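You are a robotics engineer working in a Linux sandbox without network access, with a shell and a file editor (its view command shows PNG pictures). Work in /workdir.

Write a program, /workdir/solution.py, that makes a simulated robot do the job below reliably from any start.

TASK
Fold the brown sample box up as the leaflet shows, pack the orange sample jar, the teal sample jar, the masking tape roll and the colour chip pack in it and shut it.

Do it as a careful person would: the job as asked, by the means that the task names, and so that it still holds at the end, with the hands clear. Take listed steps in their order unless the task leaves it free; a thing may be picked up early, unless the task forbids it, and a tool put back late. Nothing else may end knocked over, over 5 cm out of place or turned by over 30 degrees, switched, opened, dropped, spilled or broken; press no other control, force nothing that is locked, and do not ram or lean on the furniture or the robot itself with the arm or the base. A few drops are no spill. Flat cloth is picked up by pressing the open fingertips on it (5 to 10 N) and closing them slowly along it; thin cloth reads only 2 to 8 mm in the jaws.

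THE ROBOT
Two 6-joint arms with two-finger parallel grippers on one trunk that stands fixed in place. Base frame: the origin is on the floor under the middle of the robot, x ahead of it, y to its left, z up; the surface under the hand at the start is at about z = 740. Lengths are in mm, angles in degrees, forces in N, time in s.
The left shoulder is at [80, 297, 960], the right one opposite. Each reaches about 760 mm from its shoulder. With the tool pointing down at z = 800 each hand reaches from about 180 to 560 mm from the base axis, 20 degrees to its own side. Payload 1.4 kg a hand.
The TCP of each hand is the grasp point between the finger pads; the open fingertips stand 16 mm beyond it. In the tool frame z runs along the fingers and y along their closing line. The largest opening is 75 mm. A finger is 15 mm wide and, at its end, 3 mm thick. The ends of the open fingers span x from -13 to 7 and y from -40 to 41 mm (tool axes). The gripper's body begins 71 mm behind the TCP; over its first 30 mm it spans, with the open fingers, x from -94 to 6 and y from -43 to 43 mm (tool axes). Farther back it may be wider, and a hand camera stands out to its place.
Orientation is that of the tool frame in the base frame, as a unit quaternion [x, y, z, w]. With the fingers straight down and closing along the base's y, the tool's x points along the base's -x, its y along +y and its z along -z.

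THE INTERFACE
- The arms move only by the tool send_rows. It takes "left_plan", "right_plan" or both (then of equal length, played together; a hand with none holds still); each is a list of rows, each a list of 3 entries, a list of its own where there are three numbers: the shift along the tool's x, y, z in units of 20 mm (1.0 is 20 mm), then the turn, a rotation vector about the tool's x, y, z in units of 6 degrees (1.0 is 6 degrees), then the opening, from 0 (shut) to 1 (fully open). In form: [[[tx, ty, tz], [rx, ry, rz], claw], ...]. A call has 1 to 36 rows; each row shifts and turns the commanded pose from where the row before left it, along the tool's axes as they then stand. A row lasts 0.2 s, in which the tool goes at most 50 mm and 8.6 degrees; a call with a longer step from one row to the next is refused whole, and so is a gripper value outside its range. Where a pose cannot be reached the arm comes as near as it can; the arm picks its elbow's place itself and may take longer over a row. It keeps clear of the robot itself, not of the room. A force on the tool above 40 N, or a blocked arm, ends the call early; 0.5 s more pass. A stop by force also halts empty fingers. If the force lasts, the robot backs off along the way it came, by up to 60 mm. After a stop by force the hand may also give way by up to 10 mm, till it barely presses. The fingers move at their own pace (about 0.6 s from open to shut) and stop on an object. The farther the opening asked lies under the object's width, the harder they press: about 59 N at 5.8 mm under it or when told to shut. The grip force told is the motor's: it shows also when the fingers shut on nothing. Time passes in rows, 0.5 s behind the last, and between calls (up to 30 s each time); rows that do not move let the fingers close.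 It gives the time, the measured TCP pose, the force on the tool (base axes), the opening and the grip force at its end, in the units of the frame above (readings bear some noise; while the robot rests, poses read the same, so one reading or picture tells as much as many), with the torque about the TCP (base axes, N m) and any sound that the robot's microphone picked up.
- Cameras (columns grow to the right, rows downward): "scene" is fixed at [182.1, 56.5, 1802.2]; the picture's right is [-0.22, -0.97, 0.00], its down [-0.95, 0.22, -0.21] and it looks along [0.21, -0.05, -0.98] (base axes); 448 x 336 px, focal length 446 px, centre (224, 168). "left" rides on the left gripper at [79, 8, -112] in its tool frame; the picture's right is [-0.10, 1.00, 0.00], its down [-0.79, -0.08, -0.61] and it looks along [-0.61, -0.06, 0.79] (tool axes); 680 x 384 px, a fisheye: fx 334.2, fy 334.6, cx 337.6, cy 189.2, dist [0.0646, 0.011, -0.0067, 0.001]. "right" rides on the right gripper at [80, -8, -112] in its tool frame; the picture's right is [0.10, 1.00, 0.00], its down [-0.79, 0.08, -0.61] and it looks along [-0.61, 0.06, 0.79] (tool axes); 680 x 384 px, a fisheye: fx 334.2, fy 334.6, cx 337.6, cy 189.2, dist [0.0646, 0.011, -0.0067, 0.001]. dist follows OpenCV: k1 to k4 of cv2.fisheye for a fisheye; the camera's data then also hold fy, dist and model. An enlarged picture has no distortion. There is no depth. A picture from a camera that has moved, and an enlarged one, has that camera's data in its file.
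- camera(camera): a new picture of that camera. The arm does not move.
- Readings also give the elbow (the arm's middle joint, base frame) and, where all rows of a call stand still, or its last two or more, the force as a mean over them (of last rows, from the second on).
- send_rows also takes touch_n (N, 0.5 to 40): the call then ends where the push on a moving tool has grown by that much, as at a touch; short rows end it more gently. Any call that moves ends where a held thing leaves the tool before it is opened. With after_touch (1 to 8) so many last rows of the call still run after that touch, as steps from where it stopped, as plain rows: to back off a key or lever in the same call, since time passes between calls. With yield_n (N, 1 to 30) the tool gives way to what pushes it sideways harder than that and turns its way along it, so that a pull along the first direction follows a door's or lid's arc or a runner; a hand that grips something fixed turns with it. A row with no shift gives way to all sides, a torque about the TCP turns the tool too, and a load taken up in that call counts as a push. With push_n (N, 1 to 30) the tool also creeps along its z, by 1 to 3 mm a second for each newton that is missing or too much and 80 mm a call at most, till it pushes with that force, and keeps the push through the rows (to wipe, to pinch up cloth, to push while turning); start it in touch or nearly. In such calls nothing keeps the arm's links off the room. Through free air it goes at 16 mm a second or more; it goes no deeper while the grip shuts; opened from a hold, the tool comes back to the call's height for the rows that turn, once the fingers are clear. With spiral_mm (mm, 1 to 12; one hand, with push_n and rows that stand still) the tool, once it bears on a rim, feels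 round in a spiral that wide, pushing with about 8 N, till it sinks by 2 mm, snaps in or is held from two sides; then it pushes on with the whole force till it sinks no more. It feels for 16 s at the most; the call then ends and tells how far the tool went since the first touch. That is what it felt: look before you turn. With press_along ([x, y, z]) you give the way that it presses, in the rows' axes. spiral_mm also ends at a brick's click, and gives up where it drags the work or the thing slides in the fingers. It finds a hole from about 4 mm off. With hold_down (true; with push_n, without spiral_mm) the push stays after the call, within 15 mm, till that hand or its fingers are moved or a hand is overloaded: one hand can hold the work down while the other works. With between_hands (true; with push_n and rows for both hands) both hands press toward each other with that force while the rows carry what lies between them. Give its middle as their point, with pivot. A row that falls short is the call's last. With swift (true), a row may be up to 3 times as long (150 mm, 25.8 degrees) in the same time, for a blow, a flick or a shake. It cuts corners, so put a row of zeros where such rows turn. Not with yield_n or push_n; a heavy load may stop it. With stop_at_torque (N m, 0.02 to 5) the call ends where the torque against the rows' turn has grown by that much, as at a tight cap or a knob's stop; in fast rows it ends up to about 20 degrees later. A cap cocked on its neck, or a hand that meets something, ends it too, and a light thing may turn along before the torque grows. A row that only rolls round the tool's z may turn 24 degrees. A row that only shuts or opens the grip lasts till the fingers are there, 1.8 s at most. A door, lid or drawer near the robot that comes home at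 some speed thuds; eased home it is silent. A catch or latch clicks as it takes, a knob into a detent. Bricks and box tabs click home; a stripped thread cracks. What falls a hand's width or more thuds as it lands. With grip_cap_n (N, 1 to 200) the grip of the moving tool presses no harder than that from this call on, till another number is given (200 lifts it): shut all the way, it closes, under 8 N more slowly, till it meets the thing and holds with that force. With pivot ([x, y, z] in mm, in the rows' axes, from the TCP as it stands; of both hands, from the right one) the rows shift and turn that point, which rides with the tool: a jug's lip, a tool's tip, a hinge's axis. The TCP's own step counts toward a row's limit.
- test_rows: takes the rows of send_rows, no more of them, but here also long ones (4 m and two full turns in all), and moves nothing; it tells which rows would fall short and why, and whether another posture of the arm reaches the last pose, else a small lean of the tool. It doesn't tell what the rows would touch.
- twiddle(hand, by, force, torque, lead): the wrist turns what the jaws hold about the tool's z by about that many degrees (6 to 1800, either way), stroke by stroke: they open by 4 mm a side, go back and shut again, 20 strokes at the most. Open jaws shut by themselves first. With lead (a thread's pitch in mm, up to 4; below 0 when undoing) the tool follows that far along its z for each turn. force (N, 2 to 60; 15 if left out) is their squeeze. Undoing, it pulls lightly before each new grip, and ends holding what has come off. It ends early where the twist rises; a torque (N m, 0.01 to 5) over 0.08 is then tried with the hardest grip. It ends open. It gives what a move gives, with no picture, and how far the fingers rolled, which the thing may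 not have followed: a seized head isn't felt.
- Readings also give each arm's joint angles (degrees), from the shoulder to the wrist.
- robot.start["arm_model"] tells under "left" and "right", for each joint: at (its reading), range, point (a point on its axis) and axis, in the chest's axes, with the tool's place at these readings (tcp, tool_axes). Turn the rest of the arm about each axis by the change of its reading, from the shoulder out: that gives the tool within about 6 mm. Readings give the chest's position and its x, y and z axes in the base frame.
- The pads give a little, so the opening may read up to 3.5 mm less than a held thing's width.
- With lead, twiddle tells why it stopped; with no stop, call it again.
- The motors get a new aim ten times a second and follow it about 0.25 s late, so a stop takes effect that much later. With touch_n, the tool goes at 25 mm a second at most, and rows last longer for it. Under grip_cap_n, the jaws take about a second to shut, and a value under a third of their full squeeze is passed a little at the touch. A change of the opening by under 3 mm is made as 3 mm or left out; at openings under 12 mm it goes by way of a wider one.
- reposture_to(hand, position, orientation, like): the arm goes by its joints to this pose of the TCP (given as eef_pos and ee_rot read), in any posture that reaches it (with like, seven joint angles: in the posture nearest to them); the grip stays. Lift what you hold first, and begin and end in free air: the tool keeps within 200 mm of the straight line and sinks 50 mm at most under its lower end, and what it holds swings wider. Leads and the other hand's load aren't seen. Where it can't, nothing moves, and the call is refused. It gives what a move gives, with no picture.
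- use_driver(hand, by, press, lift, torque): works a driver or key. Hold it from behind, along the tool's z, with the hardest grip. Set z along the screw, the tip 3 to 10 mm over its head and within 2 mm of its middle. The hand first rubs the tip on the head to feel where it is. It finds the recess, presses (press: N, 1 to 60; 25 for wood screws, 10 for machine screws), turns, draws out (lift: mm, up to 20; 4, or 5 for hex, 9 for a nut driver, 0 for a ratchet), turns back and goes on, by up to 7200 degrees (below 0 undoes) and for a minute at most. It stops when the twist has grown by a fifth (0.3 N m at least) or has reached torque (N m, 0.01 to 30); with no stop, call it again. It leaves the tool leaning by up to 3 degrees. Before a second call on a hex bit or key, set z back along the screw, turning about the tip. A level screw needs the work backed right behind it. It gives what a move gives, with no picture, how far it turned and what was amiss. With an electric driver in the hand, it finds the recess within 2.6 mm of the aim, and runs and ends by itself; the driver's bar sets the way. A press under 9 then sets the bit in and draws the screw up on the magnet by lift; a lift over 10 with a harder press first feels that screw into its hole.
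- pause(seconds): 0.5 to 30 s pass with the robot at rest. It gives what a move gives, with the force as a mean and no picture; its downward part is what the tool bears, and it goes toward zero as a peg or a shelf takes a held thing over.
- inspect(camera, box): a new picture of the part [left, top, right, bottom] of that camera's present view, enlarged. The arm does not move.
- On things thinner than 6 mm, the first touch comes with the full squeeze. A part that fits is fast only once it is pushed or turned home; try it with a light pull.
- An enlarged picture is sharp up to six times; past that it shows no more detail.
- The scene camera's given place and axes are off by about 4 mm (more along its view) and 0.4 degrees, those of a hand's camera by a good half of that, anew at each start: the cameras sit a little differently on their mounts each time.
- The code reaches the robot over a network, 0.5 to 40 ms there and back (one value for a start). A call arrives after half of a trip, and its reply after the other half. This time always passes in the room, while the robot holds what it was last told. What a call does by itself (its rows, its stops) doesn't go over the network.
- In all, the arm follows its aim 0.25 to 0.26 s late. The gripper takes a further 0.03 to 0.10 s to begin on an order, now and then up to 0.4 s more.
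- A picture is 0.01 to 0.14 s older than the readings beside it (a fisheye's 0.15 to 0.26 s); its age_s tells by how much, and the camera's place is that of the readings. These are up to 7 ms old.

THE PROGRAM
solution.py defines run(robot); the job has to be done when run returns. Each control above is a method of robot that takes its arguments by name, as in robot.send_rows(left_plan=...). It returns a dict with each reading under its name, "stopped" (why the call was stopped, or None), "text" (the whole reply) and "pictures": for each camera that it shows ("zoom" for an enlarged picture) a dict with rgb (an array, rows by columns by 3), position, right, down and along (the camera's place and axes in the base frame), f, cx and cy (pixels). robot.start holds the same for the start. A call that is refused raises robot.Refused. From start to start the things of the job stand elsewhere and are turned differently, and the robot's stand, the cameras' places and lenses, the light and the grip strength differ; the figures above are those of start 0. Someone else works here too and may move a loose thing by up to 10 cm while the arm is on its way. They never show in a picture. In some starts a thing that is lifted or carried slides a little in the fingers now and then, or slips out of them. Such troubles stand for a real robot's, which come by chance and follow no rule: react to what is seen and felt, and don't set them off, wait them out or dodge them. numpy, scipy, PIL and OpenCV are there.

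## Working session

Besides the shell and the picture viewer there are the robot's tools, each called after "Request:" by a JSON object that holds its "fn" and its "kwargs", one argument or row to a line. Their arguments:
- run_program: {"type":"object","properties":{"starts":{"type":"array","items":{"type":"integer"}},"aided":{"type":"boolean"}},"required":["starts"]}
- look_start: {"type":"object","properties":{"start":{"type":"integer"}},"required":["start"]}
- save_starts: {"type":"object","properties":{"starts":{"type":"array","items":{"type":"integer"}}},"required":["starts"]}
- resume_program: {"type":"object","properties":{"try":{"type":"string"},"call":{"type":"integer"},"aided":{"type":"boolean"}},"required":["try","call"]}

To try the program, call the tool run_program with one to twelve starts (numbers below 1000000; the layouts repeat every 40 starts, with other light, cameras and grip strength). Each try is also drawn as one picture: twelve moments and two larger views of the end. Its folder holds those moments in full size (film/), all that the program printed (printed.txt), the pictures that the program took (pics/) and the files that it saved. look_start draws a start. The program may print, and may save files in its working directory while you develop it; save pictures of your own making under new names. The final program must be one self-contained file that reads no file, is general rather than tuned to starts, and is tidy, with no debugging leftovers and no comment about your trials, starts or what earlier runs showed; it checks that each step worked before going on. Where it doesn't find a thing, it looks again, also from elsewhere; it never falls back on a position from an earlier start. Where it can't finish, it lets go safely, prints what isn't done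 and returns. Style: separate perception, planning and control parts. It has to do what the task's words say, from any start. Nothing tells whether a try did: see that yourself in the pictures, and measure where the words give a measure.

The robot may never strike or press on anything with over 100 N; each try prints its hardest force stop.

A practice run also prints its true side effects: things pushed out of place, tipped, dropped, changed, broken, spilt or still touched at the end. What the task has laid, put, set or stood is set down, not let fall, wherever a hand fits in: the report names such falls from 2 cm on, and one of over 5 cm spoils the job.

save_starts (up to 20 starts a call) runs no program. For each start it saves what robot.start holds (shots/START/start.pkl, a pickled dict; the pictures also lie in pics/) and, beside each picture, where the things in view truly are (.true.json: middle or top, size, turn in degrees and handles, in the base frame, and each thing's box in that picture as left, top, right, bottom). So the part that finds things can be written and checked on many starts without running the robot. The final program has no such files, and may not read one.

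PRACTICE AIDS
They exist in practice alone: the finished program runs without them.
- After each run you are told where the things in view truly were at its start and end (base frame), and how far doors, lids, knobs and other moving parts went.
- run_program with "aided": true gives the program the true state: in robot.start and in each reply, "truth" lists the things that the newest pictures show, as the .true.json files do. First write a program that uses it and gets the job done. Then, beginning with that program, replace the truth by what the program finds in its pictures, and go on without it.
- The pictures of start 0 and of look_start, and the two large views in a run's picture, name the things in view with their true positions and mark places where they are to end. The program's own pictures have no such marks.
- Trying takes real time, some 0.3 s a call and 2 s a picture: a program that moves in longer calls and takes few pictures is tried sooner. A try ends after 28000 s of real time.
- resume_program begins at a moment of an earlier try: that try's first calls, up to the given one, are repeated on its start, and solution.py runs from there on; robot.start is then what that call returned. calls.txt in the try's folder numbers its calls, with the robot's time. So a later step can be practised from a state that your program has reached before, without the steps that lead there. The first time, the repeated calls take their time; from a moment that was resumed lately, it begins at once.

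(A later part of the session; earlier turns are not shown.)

```bash
cd /workdir && cat fin/e_planning.py
```

```text
# ---------------------------------------------------------------- planning: the hand's way through the room

PARK = {'left': pose([270, 450, 1000], rot(Y, -15) @ DOWN), 'right': pose([250, -520, 1020], rot(Y, -15) @ DOWN)}


def outward(hand, point):
    """Level direction from an arm's shoulder to a point."""
    return unit([point[0] - 60, point[1] - 300 * SIDE[hand], 0])


def leant(hand, T, lean):
    """The pose with its fingers pointing farther away from the shoulder, their tips kept."""
    tip = apply(T, [0, 0, TIP])
    return about(tip, np.cross(outward(hand, tip), Z), lean) @ T


def eased(hand, T):
    """The pose, leant as far as reaching it takes."""
    return next((leant(hand, T, lean) for lean in range(0, 50, 2) if solve_arm(hand, leant(hand, T, lean))[1] > 2), T)


def route(arm, box, T, jaws):
    """A move through free air to a pose, high enough to pass the box."""
    hand, A = arm.hand, arm.goal.T
    for clear in (90, 140, 190, 240, 290):
        up, over = (eased(hand, pose([*P[:2, 3], max(P[2, 3], TABLE + TIP + clear)], P[:3, :3])) for P in (A, T))
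        first, last = joints(hand, up), joints(hand, over)
        across = []
        for s in np.linspace(0, 1, int(abs(last - first).max() / 8) + 3)[1:]:
            across.append(chain(hand, (1 - s) * first + s * last))
            across[-1][2, 3] = max(across[-1][2, 3], (1 - s) * up[2, 3] + s * over[2, 3])
        if box.clearance(np.array([hand_points(P, OPEN) for P in across])) > 12:
            break
    steps = [Step(up, dwell=int(up[2, 3] > A[2, 3] + 5))] + [Step(P, jaws) for P in across]
    steps[-1].dwell = 1
    return Move(*steps, Step(eased(hand, T), dwell=1), stride=35, turn=8)


class Plan:
    """Moves of one hand that begin in free air, and some kept for later.

    `touches` are the panels that it is meant to meet, `outcome` the angles at which it should leave creases.
    """

    def __init__(self, hand, box, moves, touches=(), cost=0.0, outcome=(), things=(), later=()):
        self.hand, self.moves, self.later, self.cost = hand, moves, later, cost
        self.steps = [step for move in (*moves, *later) for step in move.steps]
        self.poses = np.array([step.T for step in self.steps])
        self.box, self.touches, self.outcome, self.things = box, touches, dict(outcome), things

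    def swept(self):
        """Points on the hand all along the moves."""
        points, width = [], OPEN
        for move in self.moves:
            for step in move.steps:
                width = width if step.jaws is None else step.jaws
                points.append(hand_points(step.T, width))
            width = width if move.jaws is None else move.jaws
        return np.concatenate(points)

    def shortfall(self):
        """How much nearer than is safe the hand comes to other panels and things."""
        return max(0, 3 - self.box.clearance(self.swept, self.touches), *(3 - thing.clearance(self.swept) for thing in self.things))

    def footprint(self):
        """Points round the part of the table that the hand comes down to."""
        low = np.r_[self.swept[self.swept[:, 2] < TABLE + 15], [self.box.at(0, 0)]]
        return low[np.unique([np.argmax(low @ [cos(way), sin(way), 0]) for way in range(0, 360, 45)])]

    def shift(self, D):
        self.box = self.box.changed(D @ self.box.B)
        for step in self.steps:
            step.T = D @ step.T

    def room(self, offset, shifts=np.eye(4)):
        """Room that the arm has along the plan, also if the box stood shifted. Where it presses, it aims well beyond."""
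        aims = self.poses.copy()
        for aim, step, q in zip(aims, self.steps, joints(self.hand, self.poses)):
            if np.linalg.norm(step.wrench[:3]) > 6:
                aim[:] = step.T @ inv(chain(self.hand, q)) @ chain(self.hand, q - offset + 1.15 * give(self.hand, q, step.wrench))
        shifts = shifts[..., None, :, :]
        return np.minimum(room(self.hand, shifts @ self.poses, offset), (body_clearance(shifts @ aims) - 8) / 2).min(-1)

    def rating(self, offset, shifts=np.eye(4)):
        free = self.room(offset, shifts)
        return np.where(free > 0, np.minimum(free, 12), 3 * free - 20) - self.cost - 2 * self.shortfall


def look_pose(arm, box, target, turn, heights):
    """A pose in which a hand's camera sees a point between the fingers, or None if there is none with that turn."""
    hand, mount, (yaw, pitch, roll) = arm.hand, arm.calibration.mount, turn
    for height, lean in itertools.product(heights, (0, 12, 24, 36, -12)):
        R = rot(Z, bearing(*outward(hand, target)[:2])) @ rot(Y, -lean) @ rot(Z, yaw) @ DOWN @ rot(X, roll) @ rot(Y, pitch)
        ray, eye = R @ [-sin(27), 0, cos(27)], R @ (mount[:3, 3] - TIP * Z)
        T = tip_pose(target - eye + ray * (TABLE + height + eye[2] - target[2]) / min(ray[2], -0.3), R)
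        if arm.room(T) > 6 and (T @ mount)[0, 3] > PLATFORM and box.clearance(hand_points(T, OPEN)) > 25:
            return T
    return None


def plan_looks(arm, box, other, loose=(), turns=None, heights=(100, 160, 220)):
    """Poses from which a hand's camera measures the box well, best first."""
    hand, view, prior = arm.hand, copy.copy(arm.view), foreknowledge(loose, ADRIFT if turns else LEVEL)
    poses = box.poses()
    middle = lambda name: apply(poses[name], [*np.mean(PANELS[name][3], 0), 0])
    targets = [middle(name) for name in ('base', 'back', loose[0] if loose else 'front')]
    weights = np.array([1, 1, 1, 3, 3, 3] + [0.5 * (name in loose) for name in HINGES])
    found = []
    for target, turn in itertools.product(targets, turns or itertools.product((-90, -45, 0, 45, 90), (-20, 0, 22), (0,))):
        T = look_pose(arm, box, target, turn, heights)
        if T is None or gap(T, other.goal.T)[0] < 260:
            continue
        view.T = T @ arm.calibration.mount
        J = Marks(view, box, every=3).jacobian()
        doubt = np.sqrt(weights @ np.diag(np.linalg.inv(2 * J.T @ J + prior)))
        found.append((doubt + 0.001 * abs(joints(hand, T) - joints(hand, arm.goal.T)).max(), T))
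    return [T for _, T in sorted(found, key=lambda entry: entry[0])]


def rate_places(box, table, tasks, arms, shifts):
    """How well the arms could do all of some tasks, each a list of plans, if the box were shifted in given ways."""
    rating = np.full(len(shifts), 12.0)
    for plans in tasks:
        low = moved(plans[0].footprint(), shifts)
        pressed = moved(np.array([box.at(0, 0)] + [step.presses for step in plans[0].steps if step.presses is not None]), shifts)
        trespass = np.max([table.edge + 20 - pressed[..., 0].min(1), 12 - abs(low[..., 0].min(1) - table.edge),
                           table.trespass(low)], 0).clip(0)
        rating = np.minimum(rating, np.max([plan.rating(arms[plan.hand].calibration.offset, shifts) for plan in plans], 0) - trespass / 2)
    return rating


def choose_place(box, table, now, soon, arms, turnable):
    """A better place for the box if the tasks to be done now call for one, with an eye to those that come soon."""
    def trespass(shifts):
        corners = box.corners()
        low = corners[corners[:, 2] < TABLE + 45]
        return np.max([table.edge + 3 - moved(corners[:4], shifts)[..., 0].min(1), table.right + 10 - moved(corners, shifts)[..., 1].min(1),
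                       table.trespass(moved(np.r_[low, (low + np.roll(low, 1, 0)) / 2], shifts))], 0).clip(0)

    now, stay = [list(plans) for plans in now], np.eye(4)[None]
    present = (rate_places(box, table, now, arms, stay) - trespass(stay) / 2)[0]
    if present > 7:
        return None
    turns = np.arange(-30, 31, 5) if turnable else box.place[2:]
    places = np.array(list(itertools.product(np.arange(300, 540, 10), np.arange(-340, -40, 10), turns)))
    shifts = np.array([box_pose(*place) for place in places]) @ inv(box.B)
    outside = trespass(shifts)
    places, shifts, outside = (column[outside < outside.min() + 10] for column in (places, shifts, outside))
    rating = rate_places(box, table, now, arms, shifts) - outside / 2
    outlook = rate_places(box, table, [list(plans) for plans in soon], arms, shifts).clip(-30, 9)
    change = abs(places - box.place)
    best = np.argmax(rating + 0.3 * outlook - change @ [0.01, 0.01, 0.03])
    return box_pose(*places[best]) if rating[best] > present + 3 and np.any(change[best] > [5, 5, 2]) else None


def plan_drag(box, B, hand='right'):
    """Both fingertips press on the blank and slide it over the table; that cannot turn it."""
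    shift, press = B[:3, 3] - box.B[:3, 3], 14
    slide = 0.62 * press * shift / (np.linalg.norm(shift) + 3)
    spots = ((0, 0), (-25, -25), (-25, 25)) if hand == 'right' else ((0, -10), (0, 40), (0, 110), (0, 165))
    for spot, yaw, lean in itertools.product(spots, (0, 90, 180, -90), (0, 20)):
        point = box.at(*spot, CARD / 2)
        R = box.B[:3, :3] @ rot(Z, yaw) @ DOWN
        R = max((R @ rot(Y, way * lean) for way in (1, -1)), key=lambda R: R[:, 2] @ outward(hand, point))
        first, last = tip_pose(point, R), tip_pose(point + shift, R)
        pushed = lambda T, force, dwell=0: Step(T, None, force - press * Z, apply(T, TIP * Z), dwell=dwell)
        yield Plan(hand, box, [
            Move(Step(pose(65 * Z) @ first, 60)),
            Move(pose(4 * Z) @ first, settle=2),
            Move(pushed(first, 0), lead=0),
            Move(pushed(first, slide), pushed(last, slide, 2), stride=12),
            Move(pushed(last, 0), last, pose(65 * Z) @ last)], list(PANELS), cost=lean / 5 + max(spot[1] - 25, 0) / 30)


def plan_lift_cloth(box, spot):
    """Pinches up a cloth that lies on the blank. The later moves lay it down again, a little farther from the blank."""
    for yaw, lean in itertools.product((0, 25, -25), (0, 12, 24, 32, 40)):
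        T = leant('right', tip_pose(spot, rot(Z, yaw + bearing(*outward('right', spot)[:2])) @ DOWN), lean)
        above = lambda height, aside=0: pose(height * Z + aside * box.B[:3, 0]) @ T
        yield Plan('right', box, [
            Move(Step(above(80), 50)), Move(above(6), stride=15, settle=2),
            Move(Step(T, None, -6 * Z, spot), lead=0, jaws=0, grip=GENTLE), Move(T, above(70), stride=12)],
            list(PANELS), lean / 6 + abs(yaw) / 25,
            later=[Move(above(50, 35), above(15, 35), stride=12, jaws=50), Move(above(90, 35), stride=15)])


def grasp_pose(box, name, point, camera, lean=0):
    """Hand that comes down the face of a standing panel to take it between the pads."""
    P = box.poses()[name]
    normal = P[:3, 2]
    return tip_pose(apply(P, [*point, 0]), axes(-Z + normal * normal[2], camera * np.cross(Z, normal)) @ rot(Y, lean))


def plan_carry(box, B):
    """Takes a standing side between the pads and slides and turns the box by it."""
    for (side, su), v, camera, lean in itertools.product((('near', -1), ('far', 1)), (0, -30), (1, -1), (0, 15, -15)):
        if box.angles[side] > 60:
            T = grasp_pose(box, side, (su * 124, v), camera, lean)
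            way = [blend(box.B, B, s) @ inv(box.B) @ T for s in (0.25, 0.5, 0.75, 1)]
            yield Plan('right', box, [
                Move(Step(T @ pose(-45 * Z), 36)), Move(T, settle=2, jaws=0),
                Move(*way, stride=12, turn=3, settle=2, jaws=36), Move(way[-1] @ pose(-45 * Z))],
                branch(side), abs(lean) / 5 + abs(v) / 30)


# ---------------------------------------------------------------- planning: folds

class Section:
    """Finger poses in a cut across a level crease: a runs inward from it, roll leans the hand inward."""

    def __init__(self, box, name, along, camera, pitch=0):
        self.c, self.k = box.crease(name, along)
        self.n = np.cross(self.k, Z)
        _, point, axis, outline = PANELS[name]
        self.length = ((np.array(outline) - point) @ np.cross(Z, axis)[:2]).max()
        self.R = rot(self.n, pitch) @ axes(-Z, camera * self.k)
        self.inner = np.sign(self.R[:, 1] @ self.n)

    def spot(self, a, z=0.0):
        return self.c + a * self.n + (CARD / 2 + z) * Z

    def hand(self, tip, roll, width):
        """The pose with the inner fingertip at a point; for the outer one, give a negative width."""
        return tip_pose(tip, rot(self.k, roll) @ self.R, self.inner * width / 2)

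    def stand(self, a, roll, width, z=0.0):
        return self.hand(self.spot(a, z), roll, width)

    def on_panel(self, angle, radius, off=0.0):
        return self.c + rot(self.k, angle) @ (off * Z - radius * self.n)

    def edge(self, angle):
        return self.length * cos(angle), self.length * sin(angle)


def sections(box, name):
    """The cuts at which the right hand may take a panel, each with its cost."""
    along = -238 if 'wing' in name else 0 if name in ('near', 'far') else -15
    for camera, pitch in itertools.product((1, -1), (0, 10, -10)):
        yield Section(box, name, along, camera, pitch), abs(pitch) / 2


def pinch(cut, angle, roll, press, push, moment):
    """One fingertip sits in the crease, the other takes the panel's edge, and the hand rolls inward."""
    lean, flat = -2.8, angle < 8
    reach, height = cut.edge(angle)
    wide, width = min(OPEN, reach + 15), cut.edge(angle - lean)[0] - 4.5
    at = cut.spot(-10 if angle < 4 else 3)
    jaws = lambda r: width - 3.2 * flat * (int(r > 5) + int(r > 22))
    return width, [
        Move(Step(cut.stand(9, lean, wide, height + 22), wide)),
        Move(cut.stand(9, lean, wide, 3), stride=12, settle=1.5),
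        Move(Step(cut.stand(9, lean, wide), None, -19 * Z, at, dwell=1), lead=0, gauged=True),
        Move(Step(cut.stand(-1, lean, width + 2), None, -19 * Z + 0.6 * push * cut.n, at), lead=0, jaws=width, jerky=True),
        Move(*(Step(cut.stand(-2.5, r, width + 2), jaws(r), -press * Z + push * cut.n, cut.spot(-2.5), cut.k * moment * min(1, r / 23))
               for r in np.linspace(0, roll, 7)[1:]), turn=4, lead=0.7)]


PINCHES = ((24, 6.5), (26, 7), (21, 7), (24, 4))


def plan_crease(box, name, forces=PINCHES[0]):
    """Gives a flat panel its first bend, with given forces downward and inward."""
    for (cut, cost), roll in itertools.product(sections(box, name), (41, 35)):
        width, moves = pinch(cut, box.angles[name], roll, *forces, 350)
        moves[-1].wait = 4
        moves.append(Move(Step(cut.stand(-2.5, 0.7 * roll, width + 16), width + 16, -5 * Z, cut.spot(-2.5), dwell=2),
                          cut.stand(5.5, 0.5 * roll, width + 24, 12), Step(cut.stand(7, 0, OPEN, 50), OPEN), turn=4))
        yield Plan('right', box, moves, branch(name) + lineage(name)[1:2], cost + (41 - roll), {name: rest_angle(roll + 2)})


def sprung_back(box, name, held):
    """The angles after a panel was held over; far over, a side's ears are bent back by the blank."""
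    return {name: rest_angle(held) - 2, **{ear: min(box.angles[ear], 135 - held) for ear in branch(name) if ear in EARS}}


def plan_stand(box, name, held):
    """Closes a pinch on a bent panel into a clamp, and holds it over toward an angle."""
< truncated lines 283-327 >
...nt((OPEN - last) / 3.5) + 1)[1:]))]
        for r, w in (touch(angle) for angle in np.linspace(135, held, 3)[1:]):
            moves.append(Move(Step(cut.stand(a, r, w), w - 3, -(press + 4) * Z + 9 * cut.n, cut.spot(radius + 5), dwell=2), turn=2))
        moves[-1].wait = 10
        moves.append(Move(*(Step(cut.stand(a, r, w), w, -press * Z, pin) for r, w in ((roll, last + 4), (30, 52), (25, 62), (18, OPEN))),
                          Step(cut.stand(a, 5, OPEN), OPEN, -10 * Z, pin), cut.stand(a, 3, OPEN, 5), cut.stand(a, 3, OPEN, 70)))
        yield Plan('right', box, moves, branch(name) + lineage(name)[1:2], cost + (41 - roll) / 2, sprung_back(box, name, held))


def plan_ear(box, name, held):
    """Clamps an ear from above and twists it round its crease, then sets its side upright again."""
    side, start, press = PANELS[name][0], box.angles[name], 7
    su, sv = np.sign(np.mean(PANELS[name][3], 0))
    c, k = box.crease(name)
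    middle = box.at(su * 85, sv * 30)
    for camera, lean, ahead in itertools.product((1, -1), (0, 12, -12), (0, 10, 20)):
        T = grasp_pose(box, name, (su * 124, sv * 120), camera, lean)
        if T[:3, 0] @ (T[:3, 3] - c) > 0:
            T = grasp_pose(box, name, (su * 124, sv * 130), camera, lean)
        turned = lambda angle, tilt=min(box.angles[side], 87): box.carried(name, T, **{name: angle, side: tilt})
        first, rest = start + ahead, rest_angle(held)
        yield Plan('right', box, [
            Move(Step(turned(first, box.angles[side]) @ pose([0, 0, -40]), 36 + ahead)),
            Move(turned(first, box.angles[side]), settle=1, jaws=0),
            Move(*(Step(turned(a), 0, -press * Z, middle, k * 90 * (a > first)) for a in np.linspace(first, held, 18)),
                 turn=8, wait=10),
            Move(*(Step(turned(a), 0, -press * Z * (a > rest + 5), middle) for a in np.linspace(held, rest, 6)[1:]), turn=8),
            Move(Step(turned(rest, 95), 0, -5 * Z, dwell=2), jaws=36),
            Move(turned(rest, 92) @ pose([0, 0, -45]))], [name, side], abs(lean) / 4 + ahead / 8, {name: rest - 2})


def plan_pin(box):
    """The shut right hand presses the base to the table."""
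    spot = box.at(-20, -58, CARD / 2)
    for lean in (0, 12):
        R = box.B[:3, :3] @ rot(X, 10) @ rot(Y, -lean) @ DOWN
        yield Plan('right', box, [
            Move(Step(tip_pose(spot + 65 * Z, R), 0)),
            Move(tip_pose(spot + 3 * Z, R), settle=1.5),
            Move(Step(tip_pose(spot, R), 0, -25 * Z, spot), lead=0)], ['base'], lean / 4)


def plan_raise_front(box, least=76):
    """The left hand's lower finger slips under the tongue and swings it up about the front crease, in to a least radius."""
    for pitch in (10, 0, 20):
        cut = Section(box, 'front', 0, -1, pitch)

        def under(a, z, inward=0, up=0):
            return Step(cut.hand(cut.spot(a, z), -45, -54), 54, inward * cut.n + up * Z, cut.spot(a, z))

        def arc(angle, force=4.5):
            radius = np.interp(angle, (5, 35), (96, least))
            return under(-radius * cos(angle), radius * sin(angle), force * sin(angle) + cos(angle), force * cos(angle))

        yield Plan('left', box, [
            Move(under(-122, 40)),
            Move(under(-122, 3), settle=1.5),
            Move(under(-97, 3, 1), stride=10),
            Move(*map(arc, (8, 16, 25, 35, 45, 55, 65, 75, 85, 95, 103)), stride=12, wait=8),
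            Move(arc(85, 0), arc(70, 0), arc(55, 0), under(-95, 85), under(-115, 95), stride=15)],
            branch('front'), abs(pitch - 10) / 5, {'front': 50})


DOUBLED = {'front': 90, 'inner': 180, 'near': 90, 'far': 90, **dict.fromkeys(EARS[:2], 90)}


def astride(box, pitch, a, z, roll, width, inward=0, down=0):
    """A step of the left hand over the near end of the front wall, given by its inner fingertip."""
    cut = Section(box, 'front', 53 * sin(pitch) / cos(pitch) - 80, -1, pitch)
    return Step(cut.hand(cut.spot(a, z), roll, width), width, inward * cut.n - down * Z, cut.spot(a, z))


def plan_roll_over(box):
    """The outer finger stands the front wall up while the inner one rolls its top and the inner wall over the ears.

    The hand ends on the base with the doubled wall between its pads. Its later moves loosen and renew that hold.
    """
    for pitch in (33, 28):
        at = functools.partial(astride, box, pitch)
        loosen, *holds = (Move(at(3.4 + width / 2, 8, 0, width, 0, 4), lead=0, wait=1) for width in (13.5, 9.2, 8.2, 10.2))
        yield Plan('left', box, [
            Move(at(-90, 120, -45, 56)), Move(at(-75, 68, -45, 56), settle=2),
            Move(at(-45, 68, -45, 56, 1), at(-5, 72, -45, 56, 2), at(35, 72, -45, 56, 3), stride=10),
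            Move(at(34, 53, -30, 42, 3, 2), at(27, 40, -15, 30, 2, 2), at(20, 28, 0, 22, 1, 1), stride=8, turn=4),
            Move(at(11.5, 22, 0, 13, 0, 3), lead=0), Move(at(8, 22, 0, 9.2, 0, 5), lead=0, wait=1),
            Move(at(15, 22, 0, 18, 0, 8), lead=0), Move(at(15, 20, 0, 18, 0, 12), lead=0),
            loosen, holds[0]], branch('front') + ['base', 'near', *EARS[:2]], (33 - pitch) / 2, DOUBLED, later=[loosen, *holds])


def plan_lock(box):
    """The shut right hand comes round the left one onto the far end of the doubled wall.

    Its later moves press ever harder, and the last one takes it back the way it came.
    """
    ridge = box.at(76, 83, 56)
    for roll, pitch in itertools.product((6, 14, 22), (0, 8, 14)):
        R = box.B[:3, :3] @ rot(X, roll) @ rot(Y, -pitch) @ rot(Z, -90) @ DOWN
        T, aside = tip_pose(ridge, R), tip_pose(box.at(85, -45, 100), R)
        ease, *presses = (Move(Step(T, 0, -force * Z, ridge), lead=0) for force in (10, 32, 35, 37))
        yield Plan('right', box, [Move(Step(aside, 0)), Move(pose(35 * Z) @ T), Move(pose(4 * Z) @ T, settle=1), ease],
                   branch('front') + ['far', *EARS[:2]], abs(roll - 14) / 8 + pitch / 4, later=[ease, *presses, Move(T, pose(35 * Z) @ T, aside)])


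# ---------------------------------------------------------------- planning: the lid

AJAR = 27
SHUT = {'back': 88, 'lid': 93, 'flap': 86}
LID_SWINGS = [{'back': back, 'lid': lid, 'flap': 60} for back, lid in ((45, 10), (50, 30), (50, 50), (65, 55), (75, 65), (85, 75))]


def plan_hold(box):
    """The left hand clamps the front wall and keeps the box on the table."""
    for along, pitch in ((-52, 33), (-58, 27), (-40, 38)):
        cut = Section(box, 'front', along, -1, pitch)
        T = cut.hand(cut.spot(3.4, 25), 0, 0)
        yield Plan('left', box, [Move(Step(T @ pose(-45 * Z), 40)), Move(T, settle=1.5, jaws=0),
                                 Move(Step(T, 0, -8 * Z), lead=0)], branch('front') + list(EARS[:2]), abs(pitch - 33) / 3)


def plan_lift_lid(box):
    """Takes the tuck flap between the pads and swings the back wall up by it, pulling so that the lid stays straight."""
    hinge = box.crease('back')[0]
    for camera, lean, top in itertools.product((1, -1), (0, 10, -10, 20, -20), (72, 66)):
        T = grasp_pose(box, 'flap', (-10, -326), camera, lean)

        def swung(angle, pull=3.5):
            P = box.carried('flap', T, back=angle, lid=box.angles['lid'] * (1 - angle / top / 2))
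            return Step(P, None, pull * unit(P[:3, 3] - hinge))

        rest = rest_angle(top) - 5
        yield Plan('right', box, [
            Move(Step(T @ pose(-40 * Z), 36)), Move(T, settle=1.5, jaws=0),
            Move(*map(swung, np.linspace(box.angles['back'], top, 12)[1:]), wait=10),
            Move(*map(swung, np.linspace(top, rest, 5)[1:], (3, 2, 1, 0)), jaws=36), Move(swung(rest, 0).T @ pose(-40 * Z))],
            branch('back'), abs(lean) / 10 + (72 - top) / 3, {'back': rest})


def plan_push_lid(box):
    """The shut right hand pushes the lid from behind, ever nearer to its crease, till the back wall stands against the ears."""
    def behind(total, force=0, radius=None, off=0):
        P = box.changed(back=min(total, 90), lid=max(total - 90, 0)).poses()['lid']
        tip = apply(P, [0, -139.3 - (radius or np.interp(total, (50, 80), (135, 100))), -3.5 - off])
        tilt = np.interp(total, (70, 90, 110), (55, 50, 40))
        return Step(tip_pose(tip, box.B[:3, :3] @ rot(X, tilt) @ rot(Y, -pitch) @ DOWN), 0, force * P[:3, 2], tip)

    start = box.angles['back'] + box.angles['lid']
    for pitch in (20, 10, 30):
        yield Plan('right', box, [
            Move(behind(start - 3, 0, 215, 12)),
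            Move(behind(start - 3, 0, 175, 4), behind(start), stride=15),
            Move(*(behind(total, 2.5) for total in np.linspace(start, 104, 7)[1:]), stride=15, wait=10),
            Move(*map(behind, (90, 70, 50)), behind(44, 0, 215, 12), stride=15)],
            branch('back'), abs(pitch - 20) / 5, {'back': 40})


def plan_backstop(box):
    """The left hand's lower fingertip stands on the table and its upper one keeps the box from sliding."""
    for pitch in (20, 10, 30):
        cut = Section(box, 'front', 0, -1, pitch)
        foot = cut.spot(-50, -CARD)
        T = cut.hand(foot, -45, -60)
        yield Plan('left', box, [
            Move(Step(pose(40 * Z - 25 * cut.n) @ T, 60)), Move(pose(3 * Z) @ T, stride=12, settle=1.5),
            Move(Step(T, 60, -14 * Z, foot), lead=0)], branch('front'), abs(pitch - 20) / 5)


def corner(box, pitch, opening, push=1.0, back=0):
    """The open right hand astride the lid's crease: its upper tip on the lid, its lower one behind the back wall."""
    P, v = box.changed(back=90, lid=90 - opening).poses()['lid'], box.B[:3, 1]
    upper = apply(P, [0, -139.3 - 62, -CARD / 2])
    across = upper - box.at(0, -88.5, 40)
    R = (box.B[:3, :3] @ rot(X, min(bearing(across @ v, across[2]), 58))
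         @ rot(Y, -pitch - np.interp(opening, (20, 70), (0, 10))) @ DOWN)
    return Step(tip_pose(upper - back * v, R, np.sign(R[:, 1] @ v) * (OPEN / 2 + 1)), OPEN, 6.1 * push * P[:3, 2], upper)


def plan_lower_lid(box):
    """Folds the lid down till the tuck flap hangs over the front wall.

    Its later moves dip the flap into the box, press the lid home and leave it, or else open it again.
    """
    behind = -86.6 - apply(inv(box.B) @ box.poses()['lid'], [[0, -139.3, 0], [0, -235, 0]])[:, 1].min()
    away = pose(30 * Z - 15 * box.B[:3, 1])
    for pitch in (10, 20, 0):
        at = functools.partial(corner, box, pitch)
        low = at(90, 0, behind + 8)
        yield Plan('right', box, [
            Move(Step(low.T @ pose(-80 * Z), OPEN)), Move(low, stride=15),
            Move(*map(at, (90, 75, 60, 47, 36)), at(AJAR, 0.6), stride=10, settle=2)],
            branch('back') + ['near', 'far', *EARS], abs(pitch - 10) / 5, later=[
                Move(at(18), at(10, 1.3), stride=5), Move(at(5, 1.3), at(0, 1.5), stride=5, wait=10),
                Move(at(0, 0), away @ at(0).T, away @ away @ away @ at(0).T, stride=6),
                Move(*(at(opening, 0.5) for opening in (36, 47, 60, 75)), at(90, 0), at(90, 0, 60), stride=10)])


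def plan_press_lid(box):
    """The shut right hand presses the lid home behind its tuck flap."""
    spot = apply(box.poses()['lid'], [0, -280, -CARD / 2])
    home = box.at(0, 54, 48)
    for yaw, lean in itertools.product((0, 90, -90), (0, 15)):
        R = leant('right', pose(spot, box.B[:3, :3] @ rot(Z, yaw) @ DOWN), lean)[:3, :3]
        T = tip_pose(home, R)
        yield Plan('right', box, [Move(Step(tip_pose(spot + 60 * Z, R), 0)), Move(tip_pose(spot + 8 * Z, R)),
                                  Move(Step(T, 0, -7 * Z, home), stride=8, wait=5), Move(T, pose(70 * Z) @ T, stride=12)],
                   list(PANELS), lean / 5, SHUT)


def wedge(box, v, z, inward=0, down=0):
    """The shut left hand with its inner face upright before the tuck flap."""
    tip = box.at(0, v, z)
    return Step(Section(box, 'front', 0, -1, 20).hand(tip, -20, 0), 0, -inward * box.B[:3, 1] - down * Z, tip)


def plan_wedge(box):
    yield Plan('left', box, [Move(wedge(box, 125, 66)), Move(wedge(box, 76, 60, 4))], list(PANELS))


# ---------------------------------------------------------------- planning: packing

PITCHES = (0, 20, 26, 32, 38, -10)
GENTLE = 12


def grip_cost(hand, pitch):
    return max(pitch / 15, -pitch / 7) + 2 * (hand == 'right')


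def grip_pose(thing, pitch):
    """The hand round a thing, closing across its width."""
    R = rot(Y, -pitch) @ DOWN
    return thing.T @ pose(13 * Z - R @ [-3, 0, TIP - 8], R)


def plan_pick(box, table, hand, thing, pitch, others):
    """Grips a thing, with the fingertips well away from the tray's rim. The later move lifts it."""
    wide = thing.width + 22
    for turn in range(0, 360, 20 if thing.round else 180):
        T = grip_pose(thing.placed(thing.T @ pose(R=rot(Z, turn))), pitch)
        from_rim = abs(table.from_tray(apply(T, [[0, wide / 2, TIP], [0, -wide / 2, TIP]])) + 8).min()
        yield Plan(hand, box, [Move(Step(pose(60 * Z) @ T, wide)), Move(T, stride=15, settle=1.5, jaws=0, grip=GENTLE)],
                   ['base'], grip_cost(hand, pitch) + max(14 - from_rim, 0) / 3, things=[table, *others],
                   later=[Move(pose(60 * Z) @ T, stride=15)])


def set_down(thing, T):
    release = thing.width + 12
    return [Move(pose(75 * Z) @ T), Move(pose(3 * Z) @ T, stride=15, settle=1.5),
            Move(Step(T, None, -1.5 * Z), lead=0, jaws=release, grip=GENTLE), Move(Step(T, release), pose(75 * Z) @ T, stride=15)]


def plan_place(box, hand, thing, pitch, others):
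    for turn in range(0, 360, 20):
        T = grip_pose(thing.placed(box.B @ pose([*thing.spot, CARD / 2], rot(Z, turn))), pitch)
        yield Plan(hand, box, set_down(thing, T), ['base'], grip_cost(hand, pitch), things=others)


# ---------------------------------------------------------------- planning: what the arms will have to reach

def forecast_walls(box):
    up = box.changed(near=89, far=89)
    if box.angles['far'] < 60:
        return [plan_crease(box, 'far'), plan_stand(box.changed(far=18), 'far', 148)]
    return [plan_overfold(up.changed(near=78), 'near', 148), plan_crease(up, 'inner'), *forecast_ears(up)]


def forecast_ears(box):
    return [plan_raise_front(box), *(plan_ear(box, ear, 146) for ear in EARS if box.angles[ear] < 80)]


def forecast_front(box):
    return [plan_pin(box), plan_roll_over(box.changed(front=50)), plan_lock(box.changed(**DOUBLED))]


def forecast_wings(box):
    up = box.changed(**{'near wing': 88, 'far wing': 88})
    tasks = [plan_crease(up, 'flap'), plan_stand(up.changed(flap=18), 'flap', 100)]
    if box.angles['far wing'] < 80:
        tasks.append(plan_stand(box.changed(**{'far wing': 18}), 'far wing', 149))
    if box.angles['near wing'] < 80:
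        tasks += [plan_crease(box, 'near wing'), plan_overfold(up.changed(**{'near wing': 78}), 'near wing', 149)]
    return tasks


def forecast_lid(box):
    return [plan_hold(box), plan_lift_lid(box), plan_push_lid(box.changed(back=35))]


def forecast_closing(box):
    return [plan_backstop(box), plan_lower_lid(box), plan_wedge(box)]
```

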